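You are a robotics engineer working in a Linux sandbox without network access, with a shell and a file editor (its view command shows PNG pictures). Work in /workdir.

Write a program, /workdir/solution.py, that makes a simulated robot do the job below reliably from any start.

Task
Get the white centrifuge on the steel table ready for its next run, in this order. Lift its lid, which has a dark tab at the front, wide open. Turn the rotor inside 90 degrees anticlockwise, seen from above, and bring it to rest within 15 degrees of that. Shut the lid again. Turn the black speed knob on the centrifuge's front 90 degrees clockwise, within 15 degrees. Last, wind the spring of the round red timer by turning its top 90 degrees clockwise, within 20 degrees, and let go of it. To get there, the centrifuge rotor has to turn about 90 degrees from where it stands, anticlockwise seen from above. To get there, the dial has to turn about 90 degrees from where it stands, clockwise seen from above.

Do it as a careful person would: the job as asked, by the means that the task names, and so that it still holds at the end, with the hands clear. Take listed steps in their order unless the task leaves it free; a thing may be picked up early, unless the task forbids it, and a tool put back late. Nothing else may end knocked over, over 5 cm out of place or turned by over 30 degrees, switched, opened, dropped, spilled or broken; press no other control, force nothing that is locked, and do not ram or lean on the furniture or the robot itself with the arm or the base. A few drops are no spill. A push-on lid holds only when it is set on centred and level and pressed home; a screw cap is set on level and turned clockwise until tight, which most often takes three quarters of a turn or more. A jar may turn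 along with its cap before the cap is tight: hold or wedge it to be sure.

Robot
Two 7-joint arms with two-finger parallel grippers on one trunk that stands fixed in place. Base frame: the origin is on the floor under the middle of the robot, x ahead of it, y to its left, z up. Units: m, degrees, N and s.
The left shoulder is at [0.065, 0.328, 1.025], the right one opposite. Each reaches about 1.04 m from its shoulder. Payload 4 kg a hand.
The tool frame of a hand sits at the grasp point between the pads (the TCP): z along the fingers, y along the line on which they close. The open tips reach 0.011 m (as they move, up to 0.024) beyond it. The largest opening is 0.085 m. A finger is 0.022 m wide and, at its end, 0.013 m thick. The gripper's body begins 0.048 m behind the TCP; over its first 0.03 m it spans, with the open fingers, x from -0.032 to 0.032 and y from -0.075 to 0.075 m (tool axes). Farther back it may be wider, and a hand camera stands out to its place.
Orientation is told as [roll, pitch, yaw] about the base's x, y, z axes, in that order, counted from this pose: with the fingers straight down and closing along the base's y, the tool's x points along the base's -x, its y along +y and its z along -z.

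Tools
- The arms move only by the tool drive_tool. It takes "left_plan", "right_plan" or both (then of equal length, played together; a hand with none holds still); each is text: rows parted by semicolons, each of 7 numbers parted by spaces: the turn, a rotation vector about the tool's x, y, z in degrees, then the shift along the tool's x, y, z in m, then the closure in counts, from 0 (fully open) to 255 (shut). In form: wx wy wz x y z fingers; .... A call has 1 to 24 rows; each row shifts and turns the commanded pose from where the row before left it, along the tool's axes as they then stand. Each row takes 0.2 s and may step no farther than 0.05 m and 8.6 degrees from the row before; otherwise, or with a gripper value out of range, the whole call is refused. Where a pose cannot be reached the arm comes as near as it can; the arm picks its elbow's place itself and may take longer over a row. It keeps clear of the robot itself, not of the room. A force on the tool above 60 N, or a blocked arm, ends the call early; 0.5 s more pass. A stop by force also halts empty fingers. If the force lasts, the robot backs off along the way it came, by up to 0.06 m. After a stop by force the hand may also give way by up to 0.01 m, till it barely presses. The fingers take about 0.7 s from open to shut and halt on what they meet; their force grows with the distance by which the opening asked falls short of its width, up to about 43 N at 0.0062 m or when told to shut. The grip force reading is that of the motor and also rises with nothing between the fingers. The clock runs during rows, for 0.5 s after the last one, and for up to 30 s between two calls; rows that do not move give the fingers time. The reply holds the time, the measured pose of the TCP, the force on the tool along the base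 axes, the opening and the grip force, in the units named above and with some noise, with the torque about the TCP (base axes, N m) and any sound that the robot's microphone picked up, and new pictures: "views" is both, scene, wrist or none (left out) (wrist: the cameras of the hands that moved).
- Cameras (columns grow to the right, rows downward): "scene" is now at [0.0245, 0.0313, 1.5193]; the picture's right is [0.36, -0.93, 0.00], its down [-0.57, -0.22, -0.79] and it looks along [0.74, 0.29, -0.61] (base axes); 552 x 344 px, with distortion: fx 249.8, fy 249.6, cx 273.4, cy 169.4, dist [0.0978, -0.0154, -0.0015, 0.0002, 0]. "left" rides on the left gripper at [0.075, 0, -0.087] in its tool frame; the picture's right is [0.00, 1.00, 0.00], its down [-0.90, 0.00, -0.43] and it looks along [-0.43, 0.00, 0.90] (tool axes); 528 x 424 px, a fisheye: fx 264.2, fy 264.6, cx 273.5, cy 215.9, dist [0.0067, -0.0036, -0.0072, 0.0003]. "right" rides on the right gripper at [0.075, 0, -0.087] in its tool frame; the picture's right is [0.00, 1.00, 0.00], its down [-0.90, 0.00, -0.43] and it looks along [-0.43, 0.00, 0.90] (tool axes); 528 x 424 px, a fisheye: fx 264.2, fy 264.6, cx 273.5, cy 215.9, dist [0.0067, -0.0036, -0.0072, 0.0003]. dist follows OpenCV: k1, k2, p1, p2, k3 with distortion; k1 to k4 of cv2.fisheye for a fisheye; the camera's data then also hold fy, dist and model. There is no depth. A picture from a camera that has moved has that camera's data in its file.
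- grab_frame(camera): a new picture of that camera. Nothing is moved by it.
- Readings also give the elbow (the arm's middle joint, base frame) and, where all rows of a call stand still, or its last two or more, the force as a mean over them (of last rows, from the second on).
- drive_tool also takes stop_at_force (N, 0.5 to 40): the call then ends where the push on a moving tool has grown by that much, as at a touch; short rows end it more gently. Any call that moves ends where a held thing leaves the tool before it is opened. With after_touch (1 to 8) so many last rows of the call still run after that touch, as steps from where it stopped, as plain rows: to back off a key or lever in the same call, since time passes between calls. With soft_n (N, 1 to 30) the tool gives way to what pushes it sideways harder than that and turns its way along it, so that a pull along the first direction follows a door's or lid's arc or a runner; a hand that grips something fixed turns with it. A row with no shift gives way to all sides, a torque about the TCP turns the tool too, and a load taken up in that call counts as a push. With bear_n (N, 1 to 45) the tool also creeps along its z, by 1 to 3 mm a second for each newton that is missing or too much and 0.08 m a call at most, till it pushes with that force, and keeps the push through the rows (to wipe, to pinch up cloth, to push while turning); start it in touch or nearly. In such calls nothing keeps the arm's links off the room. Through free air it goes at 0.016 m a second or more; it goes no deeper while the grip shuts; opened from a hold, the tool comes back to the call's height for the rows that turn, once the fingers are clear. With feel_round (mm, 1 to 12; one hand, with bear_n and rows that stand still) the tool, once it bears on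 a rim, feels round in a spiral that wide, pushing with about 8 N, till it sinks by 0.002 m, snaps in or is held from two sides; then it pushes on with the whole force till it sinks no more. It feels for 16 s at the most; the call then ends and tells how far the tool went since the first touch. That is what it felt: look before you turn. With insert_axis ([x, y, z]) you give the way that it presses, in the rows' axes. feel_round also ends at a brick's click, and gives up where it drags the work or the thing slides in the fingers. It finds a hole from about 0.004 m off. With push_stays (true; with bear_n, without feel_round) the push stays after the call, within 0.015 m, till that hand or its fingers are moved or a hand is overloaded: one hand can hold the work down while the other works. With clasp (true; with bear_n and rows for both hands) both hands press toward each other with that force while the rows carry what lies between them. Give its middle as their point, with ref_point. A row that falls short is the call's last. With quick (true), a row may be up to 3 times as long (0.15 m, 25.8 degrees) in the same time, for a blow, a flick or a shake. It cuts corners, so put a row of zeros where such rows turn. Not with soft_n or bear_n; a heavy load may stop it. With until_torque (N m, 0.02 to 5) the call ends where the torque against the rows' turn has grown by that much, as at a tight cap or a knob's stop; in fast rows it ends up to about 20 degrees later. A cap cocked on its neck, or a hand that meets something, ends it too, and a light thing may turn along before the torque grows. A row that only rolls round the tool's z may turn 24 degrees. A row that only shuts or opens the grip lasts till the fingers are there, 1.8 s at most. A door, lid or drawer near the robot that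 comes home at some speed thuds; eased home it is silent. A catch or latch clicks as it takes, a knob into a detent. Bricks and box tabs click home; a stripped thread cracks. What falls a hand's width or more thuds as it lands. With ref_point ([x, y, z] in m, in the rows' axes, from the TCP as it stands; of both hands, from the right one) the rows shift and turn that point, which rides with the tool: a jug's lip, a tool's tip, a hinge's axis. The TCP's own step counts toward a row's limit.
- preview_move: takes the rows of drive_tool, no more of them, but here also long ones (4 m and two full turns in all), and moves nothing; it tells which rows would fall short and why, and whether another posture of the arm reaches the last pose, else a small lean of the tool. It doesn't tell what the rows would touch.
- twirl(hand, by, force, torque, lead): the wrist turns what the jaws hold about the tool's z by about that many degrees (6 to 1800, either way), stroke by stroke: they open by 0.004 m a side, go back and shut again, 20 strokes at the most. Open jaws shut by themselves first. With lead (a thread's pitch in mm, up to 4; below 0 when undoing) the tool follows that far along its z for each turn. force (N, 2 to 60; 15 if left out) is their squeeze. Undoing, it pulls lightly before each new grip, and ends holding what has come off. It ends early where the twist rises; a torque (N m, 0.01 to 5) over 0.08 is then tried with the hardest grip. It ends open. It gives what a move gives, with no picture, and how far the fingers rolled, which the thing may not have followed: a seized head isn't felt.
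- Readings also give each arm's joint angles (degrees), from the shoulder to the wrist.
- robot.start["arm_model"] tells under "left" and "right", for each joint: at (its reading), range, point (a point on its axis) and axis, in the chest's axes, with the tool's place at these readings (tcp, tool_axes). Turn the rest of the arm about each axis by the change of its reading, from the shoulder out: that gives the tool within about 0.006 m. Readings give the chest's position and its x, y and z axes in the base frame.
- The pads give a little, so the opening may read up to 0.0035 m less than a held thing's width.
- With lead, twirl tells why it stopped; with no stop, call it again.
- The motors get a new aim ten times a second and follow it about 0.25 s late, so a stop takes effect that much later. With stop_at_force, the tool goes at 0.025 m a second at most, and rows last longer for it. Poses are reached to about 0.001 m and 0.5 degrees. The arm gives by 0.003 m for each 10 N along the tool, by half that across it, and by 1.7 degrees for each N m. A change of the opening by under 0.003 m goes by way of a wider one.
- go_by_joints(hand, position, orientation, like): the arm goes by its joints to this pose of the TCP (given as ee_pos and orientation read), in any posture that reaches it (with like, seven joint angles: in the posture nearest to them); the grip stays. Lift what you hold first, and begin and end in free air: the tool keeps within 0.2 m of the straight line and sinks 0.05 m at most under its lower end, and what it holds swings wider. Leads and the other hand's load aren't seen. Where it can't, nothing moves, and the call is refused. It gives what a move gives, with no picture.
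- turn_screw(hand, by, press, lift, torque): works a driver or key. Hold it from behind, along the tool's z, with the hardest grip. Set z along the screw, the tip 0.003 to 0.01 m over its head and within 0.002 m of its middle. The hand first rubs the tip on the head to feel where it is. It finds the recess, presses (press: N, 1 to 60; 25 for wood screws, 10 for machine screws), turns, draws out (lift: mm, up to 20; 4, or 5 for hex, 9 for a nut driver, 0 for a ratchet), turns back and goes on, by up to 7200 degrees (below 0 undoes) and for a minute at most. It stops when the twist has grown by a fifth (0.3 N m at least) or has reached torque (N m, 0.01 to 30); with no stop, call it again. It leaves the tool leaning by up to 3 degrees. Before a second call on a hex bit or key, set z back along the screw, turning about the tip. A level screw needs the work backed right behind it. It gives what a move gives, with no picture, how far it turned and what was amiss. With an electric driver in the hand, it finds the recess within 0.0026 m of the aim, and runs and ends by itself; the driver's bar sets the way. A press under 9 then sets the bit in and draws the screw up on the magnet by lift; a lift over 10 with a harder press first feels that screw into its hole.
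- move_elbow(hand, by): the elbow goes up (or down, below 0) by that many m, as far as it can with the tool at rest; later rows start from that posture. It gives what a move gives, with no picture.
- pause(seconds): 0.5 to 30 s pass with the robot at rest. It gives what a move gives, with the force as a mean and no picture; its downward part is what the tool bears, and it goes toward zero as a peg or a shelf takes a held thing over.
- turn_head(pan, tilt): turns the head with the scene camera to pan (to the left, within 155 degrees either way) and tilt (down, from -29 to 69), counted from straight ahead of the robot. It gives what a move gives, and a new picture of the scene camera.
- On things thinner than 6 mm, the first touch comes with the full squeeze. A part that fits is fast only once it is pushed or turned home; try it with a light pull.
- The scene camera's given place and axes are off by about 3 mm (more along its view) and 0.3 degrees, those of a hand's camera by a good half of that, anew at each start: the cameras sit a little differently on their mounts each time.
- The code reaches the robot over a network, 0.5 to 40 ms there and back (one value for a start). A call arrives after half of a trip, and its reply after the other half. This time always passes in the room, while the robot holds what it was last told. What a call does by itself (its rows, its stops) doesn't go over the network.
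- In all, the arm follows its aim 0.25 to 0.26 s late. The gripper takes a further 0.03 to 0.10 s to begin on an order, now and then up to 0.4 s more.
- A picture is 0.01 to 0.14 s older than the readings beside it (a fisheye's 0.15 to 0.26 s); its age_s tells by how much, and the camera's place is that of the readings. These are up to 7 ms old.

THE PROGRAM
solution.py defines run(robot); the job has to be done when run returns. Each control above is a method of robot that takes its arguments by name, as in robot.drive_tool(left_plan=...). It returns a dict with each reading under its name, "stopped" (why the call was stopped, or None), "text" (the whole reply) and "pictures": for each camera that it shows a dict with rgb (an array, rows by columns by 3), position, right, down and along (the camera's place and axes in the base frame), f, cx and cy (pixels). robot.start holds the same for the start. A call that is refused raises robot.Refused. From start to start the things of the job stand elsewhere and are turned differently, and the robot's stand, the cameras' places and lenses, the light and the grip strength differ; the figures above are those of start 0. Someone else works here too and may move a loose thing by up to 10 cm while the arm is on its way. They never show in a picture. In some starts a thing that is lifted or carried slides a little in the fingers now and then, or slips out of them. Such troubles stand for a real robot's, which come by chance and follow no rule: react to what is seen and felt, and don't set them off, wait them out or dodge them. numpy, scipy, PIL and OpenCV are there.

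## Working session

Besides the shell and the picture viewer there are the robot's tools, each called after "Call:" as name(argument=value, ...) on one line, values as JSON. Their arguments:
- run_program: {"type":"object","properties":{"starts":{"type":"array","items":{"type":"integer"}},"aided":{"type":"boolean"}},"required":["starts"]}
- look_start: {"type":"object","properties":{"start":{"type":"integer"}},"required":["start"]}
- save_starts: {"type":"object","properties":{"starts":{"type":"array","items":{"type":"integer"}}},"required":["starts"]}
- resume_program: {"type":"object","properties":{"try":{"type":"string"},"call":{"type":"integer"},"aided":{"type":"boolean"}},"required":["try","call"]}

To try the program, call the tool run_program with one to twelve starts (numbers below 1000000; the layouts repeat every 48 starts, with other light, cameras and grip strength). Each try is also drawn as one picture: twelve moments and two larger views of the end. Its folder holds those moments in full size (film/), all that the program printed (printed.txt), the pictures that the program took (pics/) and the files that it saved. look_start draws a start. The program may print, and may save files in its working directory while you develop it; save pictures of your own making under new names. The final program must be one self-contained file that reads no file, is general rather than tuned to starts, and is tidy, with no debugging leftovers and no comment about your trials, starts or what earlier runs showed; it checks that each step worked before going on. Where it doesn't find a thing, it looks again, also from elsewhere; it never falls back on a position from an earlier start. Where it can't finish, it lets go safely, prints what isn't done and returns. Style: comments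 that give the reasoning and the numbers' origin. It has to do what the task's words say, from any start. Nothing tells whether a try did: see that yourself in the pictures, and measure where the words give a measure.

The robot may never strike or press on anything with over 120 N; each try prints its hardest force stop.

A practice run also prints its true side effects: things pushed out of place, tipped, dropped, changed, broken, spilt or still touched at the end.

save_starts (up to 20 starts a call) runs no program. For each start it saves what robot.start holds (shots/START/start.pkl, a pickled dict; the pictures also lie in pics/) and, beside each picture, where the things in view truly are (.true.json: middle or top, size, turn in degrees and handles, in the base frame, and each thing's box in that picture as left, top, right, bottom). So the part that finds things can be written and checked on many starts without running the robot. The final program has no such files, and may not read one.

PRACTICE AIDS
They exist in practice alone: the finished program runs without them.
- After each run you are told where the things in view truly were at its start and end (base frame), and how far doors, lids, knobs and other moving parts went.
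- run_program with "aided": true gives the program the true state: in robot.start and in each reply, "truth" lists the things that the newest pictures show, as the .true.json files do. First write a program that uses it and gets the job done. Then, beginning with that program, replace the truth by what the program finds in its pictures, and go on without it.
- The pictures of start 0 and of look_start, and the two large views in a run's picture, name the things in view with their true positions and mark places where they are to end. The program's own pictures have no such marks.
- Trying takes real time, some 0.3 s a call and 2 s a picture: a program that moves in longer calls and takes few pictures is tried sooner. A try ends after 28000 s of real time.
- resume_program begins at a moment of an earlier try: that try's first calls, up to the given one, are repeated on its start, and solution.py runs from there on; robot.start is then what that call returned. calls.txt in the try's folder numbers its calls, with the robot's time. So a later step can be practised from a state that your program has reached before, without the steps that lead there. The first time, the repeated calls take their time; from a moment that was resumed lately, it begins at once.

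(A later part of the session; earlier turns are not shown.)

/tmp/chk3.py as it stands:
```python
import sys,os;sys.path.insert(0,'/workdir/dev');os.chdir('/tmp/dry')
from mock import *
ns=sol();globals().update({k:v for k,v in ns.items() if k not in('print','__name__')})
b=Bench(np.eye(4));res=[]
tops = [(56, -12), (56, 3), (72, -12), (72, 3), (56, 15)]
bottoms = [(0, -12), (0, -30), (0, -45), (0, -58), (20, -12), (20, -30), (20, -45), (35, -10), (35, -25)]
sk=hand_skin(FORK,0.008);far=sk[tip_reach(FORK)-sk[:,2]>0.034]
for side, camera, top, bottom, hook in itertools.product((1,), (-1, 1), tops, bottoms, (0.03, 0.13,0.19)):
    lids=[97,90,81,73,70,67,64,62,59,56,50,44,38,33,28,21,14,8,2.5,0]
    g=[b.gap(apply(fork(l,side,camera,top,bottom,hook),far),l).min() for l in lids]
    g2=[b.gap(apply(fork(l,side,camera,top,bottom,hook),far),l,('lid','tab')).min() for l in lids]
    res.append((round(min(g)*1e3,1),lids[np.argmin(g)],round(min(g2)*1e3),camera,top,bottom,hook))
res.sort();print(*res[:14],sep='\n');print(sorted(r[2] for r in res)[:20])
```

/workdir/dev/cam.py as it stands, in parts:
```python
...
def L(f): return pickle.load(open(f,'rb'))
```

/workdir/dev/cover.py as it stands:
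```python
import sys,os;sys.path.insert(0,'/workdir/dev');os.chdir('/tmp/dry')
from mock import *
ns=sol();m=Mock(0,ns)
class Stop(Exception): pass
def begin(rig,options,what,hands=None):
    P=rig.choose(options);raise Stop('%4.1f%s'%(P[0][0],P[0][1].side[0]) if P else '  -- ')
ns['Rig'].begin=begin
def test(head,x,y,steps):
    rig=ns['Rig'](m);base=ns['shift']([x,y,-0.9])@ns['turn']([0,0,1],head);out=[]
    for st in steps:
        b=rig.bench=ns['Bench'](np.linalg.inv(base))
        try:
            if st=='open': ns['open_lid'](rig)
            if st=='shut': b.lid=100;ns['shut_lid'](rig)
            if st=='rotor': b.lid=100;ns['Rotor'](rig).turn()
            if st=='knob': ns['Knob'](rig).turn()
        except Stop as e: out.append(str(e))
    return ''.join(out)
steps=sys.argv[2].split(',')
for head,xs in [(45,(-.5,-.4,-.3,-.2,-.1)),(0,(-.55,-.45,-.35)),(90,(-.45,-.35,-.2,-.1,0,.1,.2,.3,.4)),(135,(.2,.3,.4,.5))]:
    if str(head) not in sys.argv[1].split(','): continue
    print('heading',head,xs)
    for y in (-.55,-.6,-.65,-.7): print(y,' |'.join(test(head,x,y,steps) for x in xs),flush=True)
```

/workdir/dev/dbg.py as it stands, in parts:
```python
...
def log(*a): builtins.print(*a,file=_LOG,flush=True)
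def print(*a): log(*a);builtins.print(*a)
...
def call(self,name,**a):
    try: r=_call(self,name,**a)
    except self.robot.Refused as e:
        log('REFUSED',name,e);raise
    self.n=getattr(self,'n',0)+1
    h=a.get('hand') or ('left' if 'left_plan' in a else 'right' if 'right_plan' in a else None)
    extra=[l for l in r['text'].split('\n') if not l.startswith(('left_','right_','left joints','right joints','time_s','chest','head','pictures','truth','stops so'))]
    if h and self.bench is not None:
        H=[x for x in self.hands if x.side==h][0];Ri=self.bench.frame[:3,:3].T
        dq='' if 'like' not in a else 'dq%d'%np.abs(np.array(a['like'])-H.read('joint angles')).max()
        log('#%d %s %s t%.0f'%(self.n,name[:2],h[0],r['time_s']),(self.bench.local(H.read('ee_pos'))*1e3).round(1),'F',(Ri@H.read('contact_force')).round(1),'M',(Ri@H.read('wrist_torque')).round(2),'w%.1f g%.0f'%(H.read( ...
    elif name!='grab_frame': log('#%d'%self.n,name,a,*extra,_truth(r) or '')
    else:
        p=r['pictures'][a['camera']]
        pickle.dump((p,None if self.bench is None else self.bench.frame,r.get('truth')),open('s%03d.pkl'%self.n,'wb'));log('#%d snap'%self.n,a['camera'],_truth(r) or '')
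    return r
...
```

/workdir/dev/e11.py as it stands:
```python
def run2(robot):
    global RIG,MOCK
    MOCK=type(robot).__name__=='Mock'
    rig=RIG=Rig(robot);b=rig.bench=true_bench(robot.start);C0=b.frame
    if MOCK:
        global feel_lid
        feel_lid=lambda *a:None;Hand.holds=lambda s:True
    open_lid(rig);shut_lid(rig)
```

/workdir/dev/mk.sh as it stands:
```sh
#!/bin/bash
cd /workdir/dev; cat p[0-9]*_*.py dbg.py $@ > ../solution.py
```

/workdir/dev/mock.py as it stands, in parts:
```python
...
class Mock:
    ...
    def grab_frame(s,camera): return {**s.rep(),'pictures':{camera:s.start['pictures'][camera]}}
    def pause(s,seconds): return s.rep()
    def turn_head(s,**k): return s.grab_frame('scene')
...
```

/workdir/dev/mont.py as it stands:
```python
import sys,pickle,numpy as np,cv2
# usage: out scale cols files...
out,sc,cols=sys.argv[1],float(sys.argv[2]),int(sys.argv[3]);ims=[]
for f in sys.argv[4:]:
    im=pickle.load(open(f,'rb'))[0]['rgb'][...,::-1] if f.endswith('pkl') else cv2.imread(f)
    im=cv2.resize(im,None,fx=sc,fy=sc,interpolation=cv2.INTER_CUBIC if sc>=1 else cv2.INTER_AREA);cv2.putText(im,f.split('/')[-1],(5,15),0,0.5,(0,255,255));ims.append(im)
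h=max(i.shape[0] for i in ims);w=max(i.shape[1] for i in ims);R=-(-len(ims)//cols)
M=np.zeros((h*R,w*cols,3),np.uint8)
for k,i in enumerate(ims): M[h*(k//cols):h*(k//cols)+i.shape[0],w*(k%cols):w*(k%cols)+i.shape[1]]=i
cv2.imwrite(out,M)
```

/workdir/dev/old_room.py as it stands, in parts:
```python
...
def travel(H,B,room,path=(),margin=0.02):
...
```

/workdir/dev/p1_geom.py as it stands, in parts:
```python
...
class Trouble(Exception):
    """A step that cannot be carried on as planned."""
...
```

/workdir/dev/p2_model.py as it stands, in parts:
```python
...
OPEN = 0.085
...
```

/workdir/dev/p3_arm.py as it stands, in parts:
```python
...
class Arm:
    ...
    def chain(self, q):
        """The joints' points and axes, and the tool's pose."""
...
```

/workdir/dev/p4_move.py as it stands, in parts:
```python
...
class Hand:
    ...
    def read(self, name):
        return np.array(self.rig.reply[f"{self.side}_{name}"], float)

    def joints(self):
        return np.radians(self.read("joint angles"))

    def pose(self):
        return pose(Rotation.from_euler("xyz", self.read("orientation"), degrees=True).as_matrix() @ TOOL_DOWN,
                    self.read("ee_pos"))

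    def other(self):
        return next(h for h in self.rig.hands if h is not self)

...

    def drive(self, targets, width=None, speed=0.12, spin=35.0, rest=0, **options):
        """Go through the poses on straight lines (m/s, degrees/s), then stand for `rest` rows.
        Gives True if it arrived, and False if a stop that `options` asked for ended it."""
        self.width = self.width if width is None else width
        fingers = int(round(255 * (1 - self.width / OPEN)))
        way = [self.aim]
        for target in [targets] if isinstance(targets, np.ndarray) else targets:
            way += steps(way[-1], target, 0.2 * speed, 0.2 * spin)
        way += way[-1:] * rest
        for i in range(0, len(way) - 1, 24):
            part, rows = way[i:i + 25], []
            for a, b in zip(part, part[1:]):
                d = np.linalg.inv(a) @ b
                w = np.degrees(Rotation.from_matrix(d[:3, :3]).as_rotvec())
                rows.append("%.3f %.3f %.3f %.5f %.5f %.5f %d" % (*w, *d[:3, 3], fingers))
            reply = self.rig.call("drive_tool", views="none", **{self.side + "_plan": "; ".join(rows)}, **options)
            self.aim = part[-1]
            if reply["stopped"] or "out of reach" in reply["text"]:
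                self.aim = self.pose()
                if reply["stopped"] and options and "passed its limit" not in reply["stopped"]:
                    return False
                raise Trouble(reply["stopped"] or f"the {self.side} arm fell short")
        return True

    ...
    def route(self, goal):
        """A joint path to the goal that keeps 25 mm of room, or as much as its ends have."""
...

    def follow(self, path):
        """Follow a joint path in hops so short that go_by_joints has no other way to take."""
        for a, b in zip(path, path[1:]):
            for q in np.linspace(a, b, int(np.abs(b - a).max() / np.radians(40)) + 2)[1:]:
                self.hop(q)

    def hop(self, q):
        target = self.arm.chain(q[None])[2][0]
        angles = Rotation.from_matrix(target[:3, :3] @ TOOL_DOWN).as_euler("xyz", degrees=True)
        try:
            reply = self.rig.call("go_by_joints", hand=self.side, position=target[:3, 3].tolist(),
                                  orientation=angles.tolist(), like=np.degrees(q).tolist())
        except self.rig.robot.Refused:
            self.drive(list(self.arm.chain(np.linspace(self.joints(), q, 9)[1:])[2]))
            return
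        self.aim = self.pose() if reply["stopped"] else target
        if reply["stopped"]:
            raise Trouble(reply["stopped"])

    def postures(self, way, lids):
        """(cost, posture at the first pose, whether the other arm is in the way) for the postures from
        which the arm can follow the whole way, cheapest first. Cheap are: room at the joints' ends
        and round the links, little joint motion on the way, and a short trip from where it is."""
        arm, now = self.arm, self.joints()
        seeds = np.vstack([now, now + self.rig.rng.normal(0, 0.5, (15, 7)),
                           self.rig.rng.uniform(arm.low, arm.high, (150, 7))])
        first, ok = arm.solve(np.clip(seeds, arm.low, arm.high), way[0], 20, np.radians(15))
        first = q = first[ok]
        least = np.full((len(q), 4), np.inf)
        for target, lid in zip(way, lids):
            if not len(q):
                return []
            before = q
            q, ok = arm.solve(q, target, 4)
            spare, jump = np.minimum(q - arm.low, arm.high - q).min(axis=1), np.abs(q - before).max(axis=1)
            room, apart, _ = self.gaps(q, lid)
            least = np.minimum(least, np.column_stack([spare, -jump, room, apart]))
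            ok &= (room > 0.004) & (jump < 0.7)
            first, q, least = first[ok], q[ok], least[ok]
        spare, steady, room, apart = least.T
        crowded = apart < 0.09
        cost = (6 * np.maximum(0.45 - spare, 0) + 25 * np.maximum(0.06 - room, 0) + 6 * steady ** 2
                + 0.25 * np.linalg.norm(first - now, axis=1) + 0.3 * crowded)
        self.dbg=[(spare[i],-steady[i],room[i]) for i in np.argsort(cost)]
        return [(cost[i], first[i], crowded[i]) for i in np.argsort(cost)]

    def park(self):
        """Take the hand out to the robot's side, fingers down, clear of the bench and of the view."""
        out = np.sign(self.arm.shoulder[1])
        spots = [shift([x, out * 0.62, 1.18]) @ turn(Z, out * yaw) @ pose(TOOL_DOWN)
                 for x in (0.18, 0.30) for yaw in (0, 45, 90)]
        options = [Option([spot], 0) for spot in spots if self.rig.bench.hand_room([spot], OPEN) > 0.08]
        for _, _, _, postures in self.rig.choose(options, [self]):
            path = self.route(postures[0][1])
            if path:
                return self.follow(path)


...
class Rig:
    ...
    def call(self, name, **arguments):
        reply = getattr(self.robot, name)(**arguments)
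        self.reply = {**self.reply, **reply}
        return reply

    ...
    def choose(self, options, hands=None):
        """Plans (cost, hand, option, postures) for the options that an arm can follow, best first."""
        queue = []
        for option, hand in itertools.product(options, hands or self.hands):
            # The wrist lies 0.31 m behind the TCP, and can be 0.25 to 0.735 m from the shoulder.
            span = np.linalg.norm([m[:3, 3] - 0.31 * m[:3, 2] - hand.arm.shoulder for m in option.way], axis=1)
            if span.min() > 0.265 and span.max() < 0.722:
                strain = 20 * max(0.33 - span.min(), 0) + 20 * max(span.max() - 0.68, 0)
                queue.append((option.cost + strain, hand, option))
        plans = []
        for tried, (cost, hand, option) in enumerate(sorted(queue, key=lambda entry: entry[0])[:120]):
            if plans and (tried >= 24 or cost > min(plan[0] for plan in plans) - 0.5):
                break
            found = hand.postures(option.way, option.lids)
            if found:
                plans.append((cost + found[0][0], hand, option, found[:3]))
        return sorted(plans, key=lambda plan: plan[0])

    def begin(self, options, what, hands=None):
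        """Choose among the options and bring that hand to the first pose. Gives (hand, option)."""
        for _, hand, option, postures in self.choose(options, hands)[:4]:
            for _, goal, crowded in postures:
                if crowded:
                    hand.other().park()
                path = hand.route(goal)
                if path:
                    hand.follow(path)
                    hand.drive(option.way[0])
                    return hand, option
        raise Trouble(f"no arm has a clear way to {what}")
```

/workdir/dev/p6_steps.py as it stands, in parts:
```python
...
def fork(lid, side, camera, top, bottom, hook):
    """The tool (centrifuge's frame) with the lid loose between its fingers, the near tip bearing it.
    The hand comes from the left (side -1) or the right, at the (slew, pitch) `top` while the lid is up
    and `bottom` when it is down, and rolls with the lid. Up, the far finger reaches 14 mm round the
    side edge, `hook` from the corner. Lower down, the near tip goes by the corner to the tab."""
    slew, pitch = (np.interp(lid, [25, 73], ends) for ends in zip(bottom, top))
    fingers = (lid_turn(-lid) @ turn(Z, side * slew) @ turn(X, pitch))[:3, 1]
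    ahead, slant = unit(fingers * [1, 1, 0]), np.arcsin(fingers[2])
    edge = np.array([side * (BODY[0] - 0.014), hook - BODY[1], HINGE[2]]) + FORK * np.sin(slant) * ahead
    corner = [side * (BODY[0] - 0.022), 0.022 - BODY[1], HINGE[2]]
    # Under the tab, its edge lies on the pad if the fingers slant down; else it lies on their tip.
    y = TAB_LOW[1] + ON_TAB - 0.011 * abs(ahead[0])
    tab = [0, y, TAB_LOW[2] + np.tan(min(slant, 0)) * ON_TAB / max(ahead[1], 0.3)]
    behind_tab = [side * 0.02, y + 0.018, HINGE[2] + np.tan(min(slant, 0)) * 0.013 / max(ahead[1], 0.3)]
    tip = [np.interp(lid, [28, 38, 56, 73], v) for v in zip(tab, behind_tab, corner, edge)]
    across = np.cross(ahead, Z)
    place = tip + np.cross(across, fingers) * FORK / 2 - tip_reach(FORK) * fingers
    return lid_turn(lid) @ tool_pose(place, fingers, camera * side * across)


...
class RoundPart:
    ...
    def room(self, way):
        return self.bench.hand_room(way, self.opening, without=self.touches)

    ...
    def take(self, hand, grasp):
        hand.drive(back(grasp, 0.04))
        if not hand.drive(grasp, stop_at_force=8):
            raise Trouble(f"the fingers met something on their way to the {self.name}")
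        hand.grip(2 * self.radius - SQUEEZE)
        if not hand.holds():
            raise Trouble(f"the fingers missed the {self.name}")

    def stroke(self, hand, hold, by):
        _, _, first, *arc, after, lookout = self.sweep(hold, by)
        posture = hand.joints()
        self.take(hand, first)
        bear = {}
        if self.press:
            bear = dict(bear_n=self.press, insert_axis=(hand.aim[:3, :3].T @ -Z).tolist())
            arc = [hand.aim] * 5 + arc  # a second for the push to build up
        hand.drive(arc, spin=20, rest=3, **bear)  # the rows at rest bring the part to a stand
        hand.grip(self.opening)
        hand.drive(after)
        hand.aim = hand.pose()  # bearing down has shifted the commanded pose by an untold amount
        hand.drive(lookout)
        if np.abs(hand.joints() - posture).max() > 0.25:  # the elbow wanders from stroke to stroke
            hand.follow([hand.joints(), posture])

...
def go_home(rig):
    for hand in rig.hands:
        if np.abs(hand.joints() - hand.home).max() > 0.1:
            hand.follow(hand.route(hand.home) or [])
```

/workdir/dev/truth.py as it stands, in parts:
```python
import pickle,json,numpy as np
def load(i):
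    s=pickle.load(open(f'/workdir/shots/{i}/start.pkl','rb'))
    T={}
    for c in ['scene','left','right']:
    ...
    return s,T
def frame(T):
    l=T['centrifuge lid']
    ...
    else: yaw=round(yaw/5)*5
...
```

View /tmp/m.png

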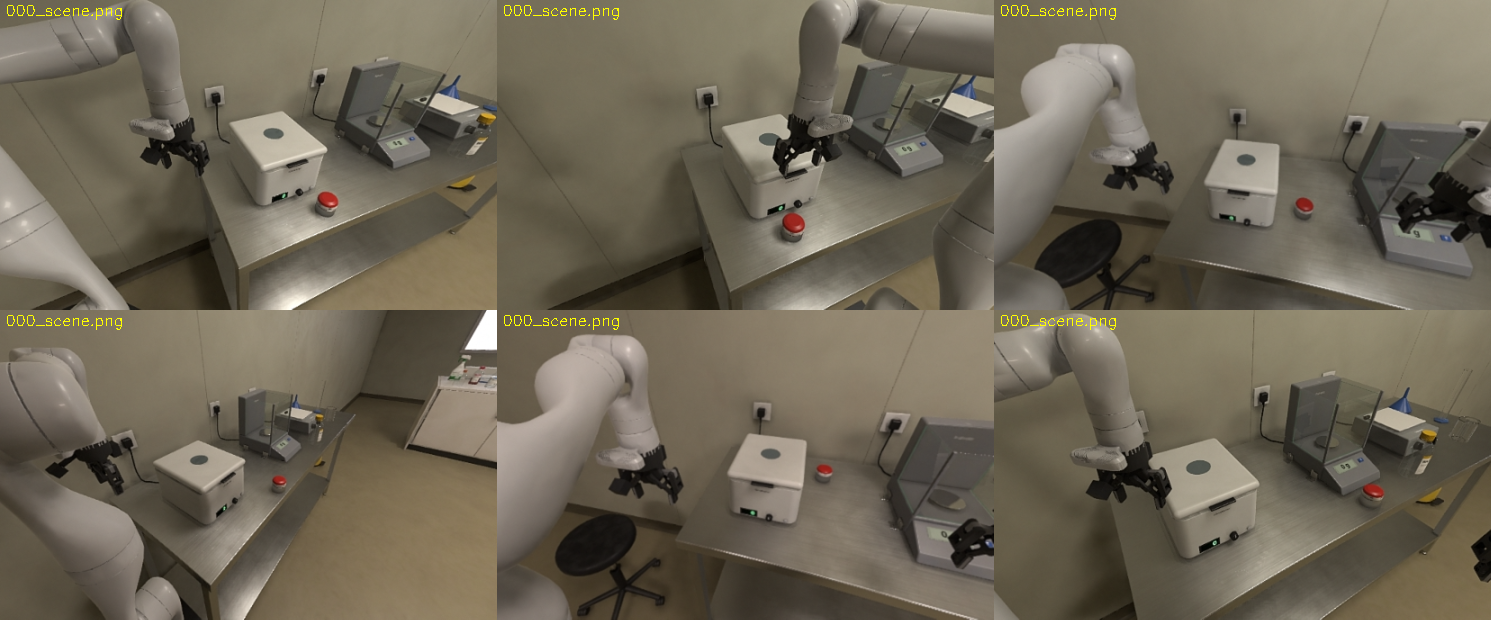

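```bash
cd /workdir/dev; python3 - <<'EOF'
s=open('p6_steps.py').read()
s=s.replace("""    slew, pitch = (np.interp(lid, [25, 73], ends) for ends in zip(bottom, top))
""","""    slew, pitch = np.interp(lid, [25, 73], [bottom[0], top[0]]), np.interp(lid, [10, 60], [bottom[1], top[1]])
""")
open('p6_steps.py','w').write(s)
EOF
./mk.sh stub.py e11.py; python3 /tmp/chk3.py | cut -c1-120 | head -8;  (timeout 550 python3 cover.py 45,0,135 shut > /tmp/c1.txt 2>&1 &) ; timeout 550 python3 cover.py 90 shut > /tmp/c2.txt 2>&1; sleep 15; cat /tmp/c1.txt /tmp/c2.txt
```

```text
(np.float64(4.4), 97, 6, 1, (56, 15), (0, -58), 0.19)
(np.float64(4.4), 97, 6, 1, (56, 15), (0, -45), 0.19)
(np.float64(4.4), 97, 6, 1, (56, 15), (0, -30), 0.19)
(np.float64(4.4), 97, 6, 1, (56, 15), (0, -12), 0.19)
(np.float64(4.4), 97, 6, 1, (56, 15), (20, -45), 0.19)
(np.float64(4.4), 97, 6, 1, (56, 15), (20, -30), 0.19)
(np.float64(4.4), 97, 6, 1, (56, 15), (20, -12), 0.19)
(np.float64(4.4), 97, 6, 1, (56, 15), (35, -25), 0.19)
heading 45 (-0.5, -0.4, -0.3, -0.2, -0.1)
-0.55  2.0l | 1.8l | 1.3l | 2.4l | 2.6l
-0.6  1.6l | 1.8l | 1.6l | 1.9l | 2.0l
-0.65  1.7l | 1.7l | 1.7l | 2.0l | 1.8l
-0.7  1.6l | 1.8l | 1.8l | 2.0l | 1.8l
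heading 0 (-0.55, -0.45, -0.35)
-0.55  1.1l | 3.4l |  -- 
-0.6  1.4l | 3.1l |  -- 
-0.65  1.4l | 2.5l | 2.9l
-0.7  1.6l | 2.1l | 2.8l
heading 135 (0.2, 0.3, 0.4, 0.5)
-0.55  2.4r | 1.3r | 1.8r | 2.7r
heading 90 (-0.45, -0.35, -0.2, -0.1, 0, 0.1, 0.2, 0.3, 0.4)
-0.55  2.1r | 2.1l | 2.8l | 3.4l | 3.0l | 3.4r | 2.8r | 2.8r | 3.2r
-0.6  1.8r | 2.3r | 2.5l | 3.0l | 2.9r | 3.2l | 2.7r | 2.8l | 3.5l
-0.65  1.6r | 2.7l | 2.0l | 2.6l | 3.4l | 3.2l | 3.3r | 4.3l | 3.9l
-0.7  2.0r | 2.9r | 3.0l | 2.5l | 2.9l | 3.0l | 3.7l | 3.6l |  -- 
```

```bash
cd /workdir/dev; python3 - <<'EOF'
s=open('p4_move.py').read()
s=s.replace("""        self.dbg=[(spare[i],-steady[i],room[i]) for i in np.argsort(cost)]
""","")
s=s.replace('''    def drive(self, targets, width=None''','''    def plan(self, way):
        """The rows that lead through these poses, under the name that drive_tool wants."""
        rows = []
        for a, b in zip(way, way[1:]):
            d = np.linalg.inv(a) @ b
            w = np.degrees(Rotation.from_matrix(d[:3, :3]).as_rotvec())
            rows.append("%.3f %.3f %.3f %.5f %.5f %.5f %d" % (*w, *d[:3, 3], round(255 * (1 - self.width / OPEN))))
        return {self.side + "_plan": "; ".join(rows)}

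    def reaches(self, way):
        """Whether the robot's own controller, which picks the elbow's place, can follow the way."""
        picks = np.unique(np.linspace(0, len(way) - 1, 24).round().astype(int))
        return "fall short" not in self.rig.call("preview_move", **self.plan([self.aim] + [way[i] for i in picks]))["text"]

    def drive(self, targets, width=None''')
s=s.replace('''        fingers = int(round(255 * (1 - self.width / OPEN)))
''','')
s=s.replace('''            part, rows = way[i:i + 25], []
            for a, b in zip(part, part[1:]):
                d = np.linalg.inv(a) @ b
                w = np.degrees(Rotation.from_matrix(d[:3, :3]).as_rotvec())
                rows.append("%.3f %.3f %.3f %.5f %.5f %.5f %d" % (*w, *d[:3, 3], fingers))
            reply = self.rig.call("drive_tool", views="none", **{self.side + "_plan": "; ".join(rows)}, **options)
''','''            part = way[i:i + 25]
            reply = self.rig.call("drive_tool", views="none", **self.plan(part), **options)
''')
a=s.index("    def follow(self, path):");b=s.index("    def hop(self, q):")
s=s[:a]+'''    def travel(self, goal):
        """Go to a posture, in hops so short that go_by_joints has no other way to take. Should it
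        still end in another posture, the route is planned anew. Gives whether the arm got there."""
        for _ in range(3):
            path = self.route(goal)
            if path is None:
                return False
            hops = [q for a, b in zip(path, path[1:])
                    for q in np.linspace(a, b, int(np.abs(b - a).max() / np.radians(40)) + 2)[1:]]
            if all(self.hop(q) for q in hops):
                return True
        return False

'''+s[b:]
s=s.replace('''        except self.rig.robot.Refused:
            self.drive(list(self.arm.chain(np.linspace(self.joints(), q, 9)[1:])[2]))
            return
        self.aim = self.pose() if reply["stopped"] else target
        if reply["stopped"]:
            raise Trouble(reply["stopped"])
''','''            self.aim = self.pose() if reply["stopped"] else target
            if reply["stopped"]:
                raise Trouble(reply["stopped"])
        except self.rig.robot.Refused:
            self.drive(list(self.arm.chain(np.linspace(self.joints(), q, 9)[1:])[2]))
        return np.abs(self.joints() - q).max() < np.radians(20)
''')
s=s.replace('''            path = self.route(postures[0][1])
            if path:
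                return self.follow(path)
''','''            if self.travel(postures[0][1]):
                return
''')
s=s.replace('''                queue.append((option.cost + strain, hand, option))
        plans = []
        for tried, (cost, hand, option) in enumerate(sorted(queue, key=lambda entry: entry[0])[:120]):
            if plans and (tried >= 24 or cost > min(plan[0] for plan in plans) - 0.5):
                break
''','''                queue.append((option.cost + strain, hand, option))
        # Some noise in the order keeps the first tries from being all alike.
        queue.sort(key=lambda entry: entry[0] + self.rng.uniform(0, 0.3))
        plans = []
        for tried, (cost, hand, option) in enumerate(queue):
            best = min((plan[0] for plan in plans), default=np.inf)
            if cost > best - 0.5 or tried > np.interp(best, [2.5, 5, 20], [24, 100, 400]):
                break
''')
a=s.index("        for _, hand, option, postures in self.choose(options, hands)[:4]:")
s=s[:a]+'''        for _, hand, option, postures in self.choose(options, hands)[:6]:
            _, goal, crowded = postures[0]
            if crowded:
                hand.other().park()
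            if any(hand.travel(goal) for _, goal, _ in postures) and hand.reaches(option.way):
                hand.drive(option.way[0])
                return hand, option
        raise Trouble(f"no arm has a clear way to {what}")
'''
s=s.replace('''            _, goal, crowded = postures[0]
            if crowded:
''','''            if any(crowded for _, _, crowded in postures):
''')
open('p4_move.py','w').write(s)
s=open('p6_steps.py').read()
s=s.replace("hand.follow([hand.joints(), posture])","hand.hop(posture)")
s=s.replace("            hand.follow(hand.route(hand.home) or [])","            hand.travel(hand.home)")
open('p6_steps.py','w').write(s)
s=open('mock.py').read()
s=s.replace("    def pause(","    def preview_move(s,**k): return {'text':'every row is in reach','stopped':None}\n    def pause(")
open('mock.py','w').write(s)
s=open('dbg.py').read()
s=s.replace("    if h and self.bench is not None:","    if name=='preview_move': log('#%d preview'%self.n,r['text'])\n    elif h and self.bench is not None:")
open('dbg.py','w').write(s)
EOF
./mk.sh stub.py e11.py; (timeout 550 python3 cover.py 0 shut > /tmp/c1.txt 2>&1 &) ; cat > /tmp/cv.py <<'EOF'
import sys;sys.argv=['x','none','shut']
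exec(open('/workdir/dev/cover.py').read())
import time
def begin(rig,options,what,hands=None):
    t=time.time();P=rig.choose(options);raise Stop('%4.1f%s %s %.1fs'%(P[0][0],P[0][1].side[0],P[0][2].hold,time.time()-t) if P else '  -- ')
ns['Rig'].begin=begin
for x,y in [(-.35,-.7),(0,-0.6),(.2,-.7),(.35,-.7),(.4,-.7),(.3,-.65)]:
    print(x,y,test(90,x,y,['shut']),flush=True)
EOF
python3 /tmp/cv.py; sleep 30; cat /tmp/c1.txt
```

```text
-0.35 -0.7  2.7r (-1, 1, (56, 15), (20, -45), 0.19) 3.8s
0 -0.6  1.8l (-1, -1, (56, -12), (20, -45), 0.03) 3.2s
0.2 -0.7  3.3l (-1, 1, (56, 15), (20, -45), 0.19) 2.4s
0.35 -0.7   -- 
0.4 -0.7   -- 
0.3 -0.65  2.0l (-1, -1, (56, 3), (20, -45), 0.19) 1.3s
heading 0 (-0.55, -0.45, -0.35)
-0.55  1.1l | 3.1l |  -- 
-0.6  1.3l | 2.6l |  -- 
-0.7  2.0r | 1.8r | 1.8r | 2.2r
```

```bash
cd /workdir/dev; ls ../runs/025_start*/s*.pkl | tr '\n' ' '; python3 mont.py /tmp/m.png 0.8 4 $(ls ../runs/025_start{0,4,30}/s*.pkl)
```

```text
../runs/025_start0/s013.pkl ../runs/025_start0/s027.pkl ../runs/025_start0/s033.pkl ../runs/025_start0/s043.pkl ../runs/025_start10/s006.pkl ../runs/025_start10/s020.pkl ../runs/025_start10/s030.pkl ../runs/025_start10/s040.pkl ../runs/025_start19/s007.pkl ../runs/025_start19/s021.pkl ../runs/025_start19/s030.pkl ../runs/025_start19/s040.pkl ../runs/025_start29/s007.pkl ../runs/025_start29/s021.pkl ../runs/025_start29/s031.pkl ../runs/025_start29/s041.pkl ../runs/025_start30/s007.pkl ../runs/025_start30/s021.pkl ../runs/025_start30/s033.pkl ../runs/025_start30/s043.pkl ../runs/025_start4/s008.pkl ../runs/025_start4/s022.pkl ../runs/025_start4/s034.pkl ../runs/025_start4/s044.pkl 
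```

View /tmp/m.png

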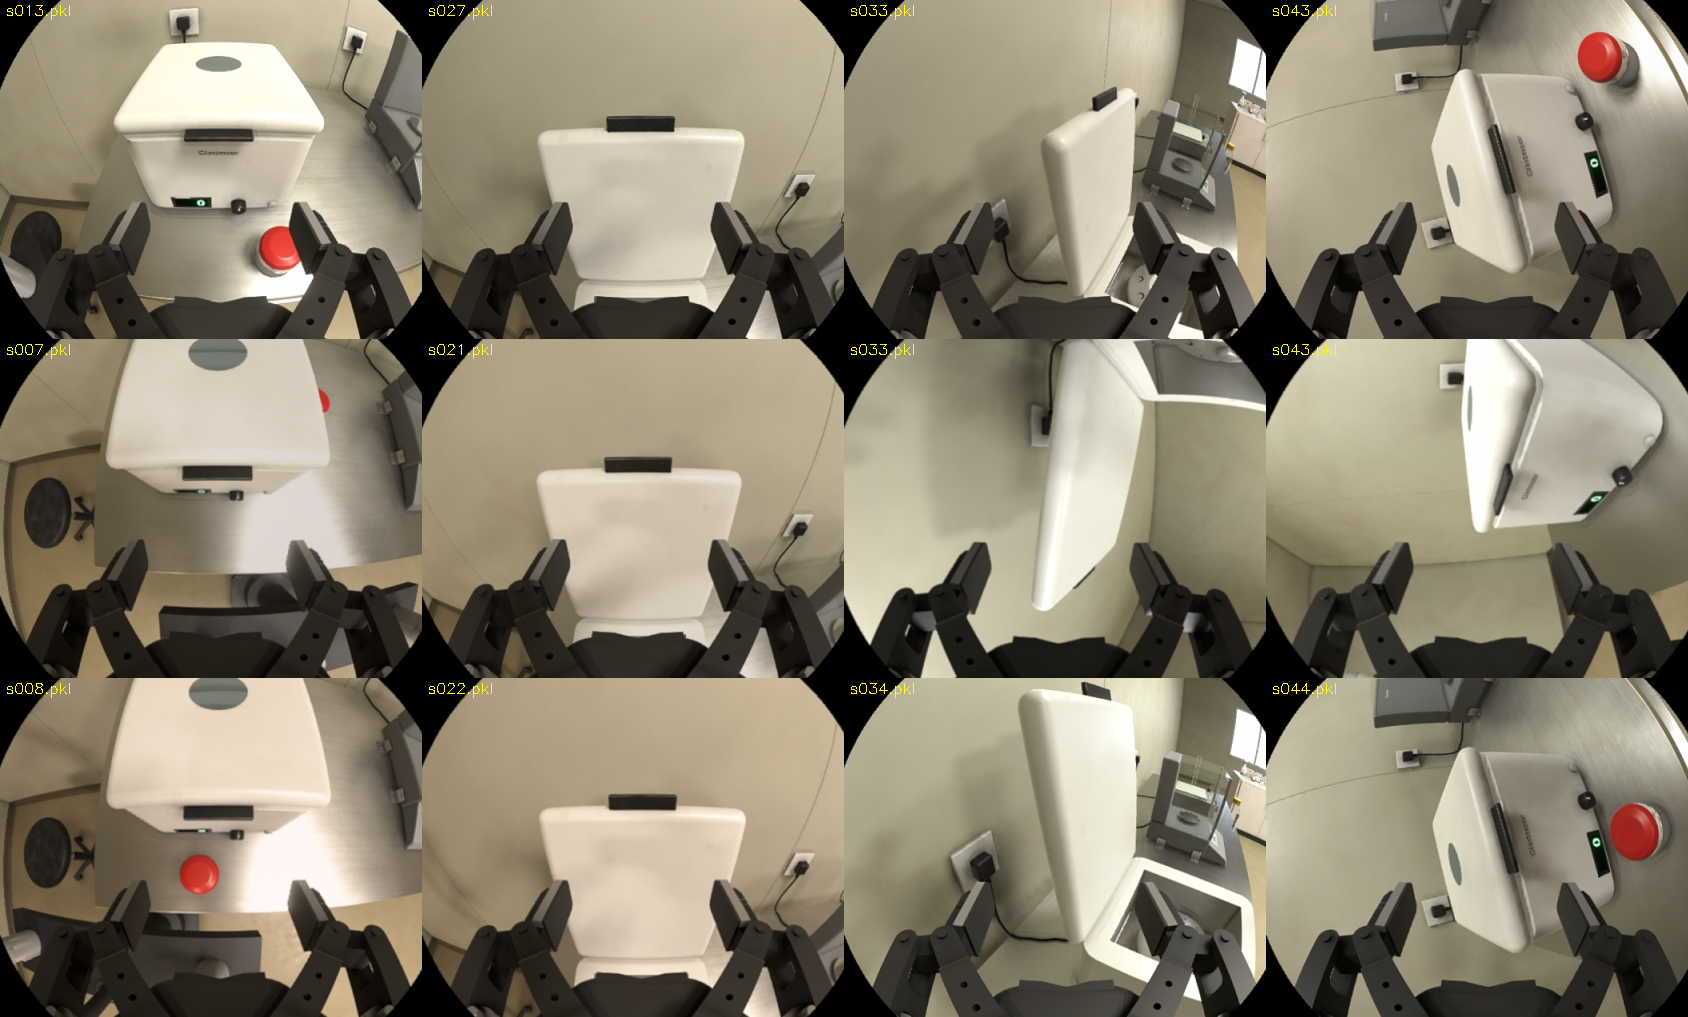

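```bash
cd /workdir/dev; for s in 0 5 10 19; do grep -E 'snap|PLAN' ../runs/020_start$s/log.txt | cut -c1-60 | tr '\n' ';' | sed 's/snap //g; s/{[^;]*;/;/g' | cut -c1-700; echo; done
```

```text
PLAN park right;PLAN the lid's tab left [-25, -25, -21, -15] 30 options 2.4s;#13 left ;#29 left ;PLAN the rotor left (12, 200, -1) 136 options 0.4s cost 0.2;#35 left ;#44 left ;#53 left ;#62 left ;PLAN the lid's tab left [-15, -20, -25, -25] 30 options 0.4s;#68 left ;#79 left ;#80 scene ;PLAN park left;PLAN the speed knob right (62, 24, -1) 2 options 0.6s cost 3;#92 right ;#101 right ;#110 right ;#119 right ;#131 scene ;PLAN the timer left (30, 180, 1) 92 options 0.6s cost 0.1;#137 left ;#146 left ;#155 left ;#164 left ;#173 left ;

PLAN the lid's tab right [-35, -19, -11, -3] 30 options 1.8s;#6 right ;#21 right ;PLAN park right;PLAN the rotor left (22, 180, -1) 136 options 0.7s cost 0.4;#31 left ;#40 left ;#49 left ;#58 left ;PLAN park left;PLAN the lid's tab right [-2, -8, -13, -24] 30 options 3.5s ;#69 right ;#79 right ;#80 scene ;PLAN the speed knob right (47, -8, -1) 38 options 1.3s cost ;#90 right ;#99 right ;#108 right ;#117 right ;#128 scene ;PLAN the timer right (30, 180, 1) 131 options 0.5s cost 0.1;#137 right ;#146 right ;#155 right ;#164 right ;#173 right ;

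PLAN the lid's tab left [-45, -25, -27, -30] 30 options 2.1s;#6 left ;#21 left ;PLAN the rotor left (12, 200, -1) 136 options 0.3s cost 0.2;#28 left ;#37 left ;#46 left ;#55 left ;PLAN the lid's tab left [-30, -31, -32, -35] 30 options 1.5s;#61 left ;#71 left ;#72 scene ;PLAN the speed knob left (58, -16, -1) 38 options 1.9s cost ;#82 left ;#91 left ;#100 left ;#109 left ;#118 scene ;PLAN the timer right (15, 220, 1) 110 options 0.5s cost 0.2;#123 right ;#132 right ;#141 right ;#150 right ;#159 right ;

PLAN the lid's tab left [-25, -27, -29, -30] 30 options 0.8s;#10 left ;#25 left ;PLAN the rotor left (0, 340, -1) 136 options 2.0s cost 0.0;#31 left ;#40 left ;#49 left ;#58 left ;PLAN the lid's tab left [-30, -29, -28, -25] 30 options 0.3s;#64 left ;#74 left ;#75 scene ;PLAN the speed knob left (47, 0, -1) 38 options 0.9s cost 0.;#84 left ;#93 left ;#102 left ;#111 left ;#118 scene ;PLAN the timer left (15, 140, 1) 175 options 0.6s cost 0.2;#125 left ;#134 left ;#143 left ;#152 left ;#161 left ;
```

```bash
cd /workdir/dev; r=../runs/020_start; python3 mont.py /tmp/m.png 0.8 4 ${r}0/s035.pkl ${r}5/s040.pkl ${r}10/s037.pkl ${r}19/s040.pkl ${r}0/s101.pkl ${r}5/s099.pkl ${r}10/s109.pkl ${r}19/s084.pkl ${r}0/s146.pkl ${r}5/s146.pkl ${r}10/s132.pkl ${r}19/s134.pkl
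```

```text
(no output)
```

View /tmp/m.png

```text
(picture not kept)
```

```bash
cd /workdir/dev; wc -l p*.py; python3 - <<'EOF'
import sys;sys.path.insert(0,'.')
from cam import *
p,C,T=L('../runs/020_start0/s146.pkl');print({k:(v if k!='rgb' else v.shape) for k,v in p.items()});print(C);print([t for t in T if t['name'] in('dial','lab timer','centrifuge rotor')])
p,C,T=L('../runs/020_start0/s131.pkl');print({k:(v if k!='rgb' else v.shape) for k,v in p.items()})
from truth import load
s,T=load(0);print([k for k in s])
EOF
ls ../runs | tr '\n' ' ' | cut -c1-1500
```

```text
   69 p1_geom.py
  117 p2_model.py
   57 p3_arm.py
  277 p4_move.py
  297 p6_steps.py
  817 total
{'position': array([ 0.4346, -0.0397,  1.0883]), 'right': array([-0.0034,  1.    , -0.0014]), 'down': array([0.5685, 0.003 , 0.8227]), 'along': array([ 0.8227,  0.002 , -0.5685]), 'f': 264.2, 'cx': 273.5, 'cy': 215.9, 'fy': 264.6, 'dist': array([ 0.0067, -0.0036, -0.0072,  0.0003]), 'model': 'fisheye', 'age_s': 0.218, 'rgb': (424, 528, 3)}
[[ 0.70710678  0.70710678  0.          0.67304217]
 [-0.70710678  0.70710678  0.          0.17844217]
 [ 0.          0.          1.          0.8999567 ]
 [ 0.          0.          0.          1.        ]]
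[{'name': 'dial', 'centre': [0.573, -0.041, 0.948], 'moves': 'turns', 'axis': [0.0, 0.0, -1.0], 'pivot': [0.573, -0.041, 0.939], 'now': 27.6, 'shut_open': [0.0, 355.0]}, {'name': 'lab timer', 'centre': [0.573, -0.041, 0.917], 'size': [0.062, 0.062, 0.034], 'yaw': 166.0, 'tilt': 0, 'foot_top_z': [0.9, 0.934]}]
{'position': array([0.0246, 0.0312, 1.5193]), 'right': array([ 0.3622, -0.9321,  0.    ]), 'down': array([-0.5716, -0.2221, -0.7899]), 'along': array([ 0.7363,  0.2861, -0.6132]), 'f': 249.8, 'cx': 273.4, 'cy': 169.4, 'fy': 249.6, 'dist': array([ 0.0978, -0.0154, -0.0015,  0.0002,  0.    ]), 'model': 'radial', 'age_s': 0.054, 'rgb': (344, 552, 3)}
['stopped', 'text', 'time_s', 'left_ee_pos', 'left_orientation', 'left_contact_force', 'left_wrist_torque', 'left_grip_width', 'left_gripper_force', 'left_joint angles', 'left_elbow', 'right_ee_pos', 'right_orientation', 'right_contact_force', 'right_wrist_torque', 'right_grip_width', 'right_gripper_force', 'right_joint angles', 'right_elbow', 'chest position', 'chest axes', 'head pan, tilt', 'pictures', 'arm_model']
003_start19 004_start10 005_start29 006_start29 007_start29 008_start29 009_start17 010_start22 011_start17 012_start1 013_start1 014_start22 015_start10 016_start22 017_start4 018_start0 018_start3 018_start4 018_start5 019_start0 020_start0 020_start1 020_start10 020_start19 020_start2 020_start3 020_start5 020_start8 021_start1 021_start2 022_start0 022_start1 022_start2 022_start8 023_start0 023_start19 023_start29 023_start4 024_start0 024_start10 024_start19 024_start29 024_start30 024_start4 024_start5 024_start8 025_start0 025_start10 025_start19 025_start29 025_start30 025_start4 026_start0 
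```

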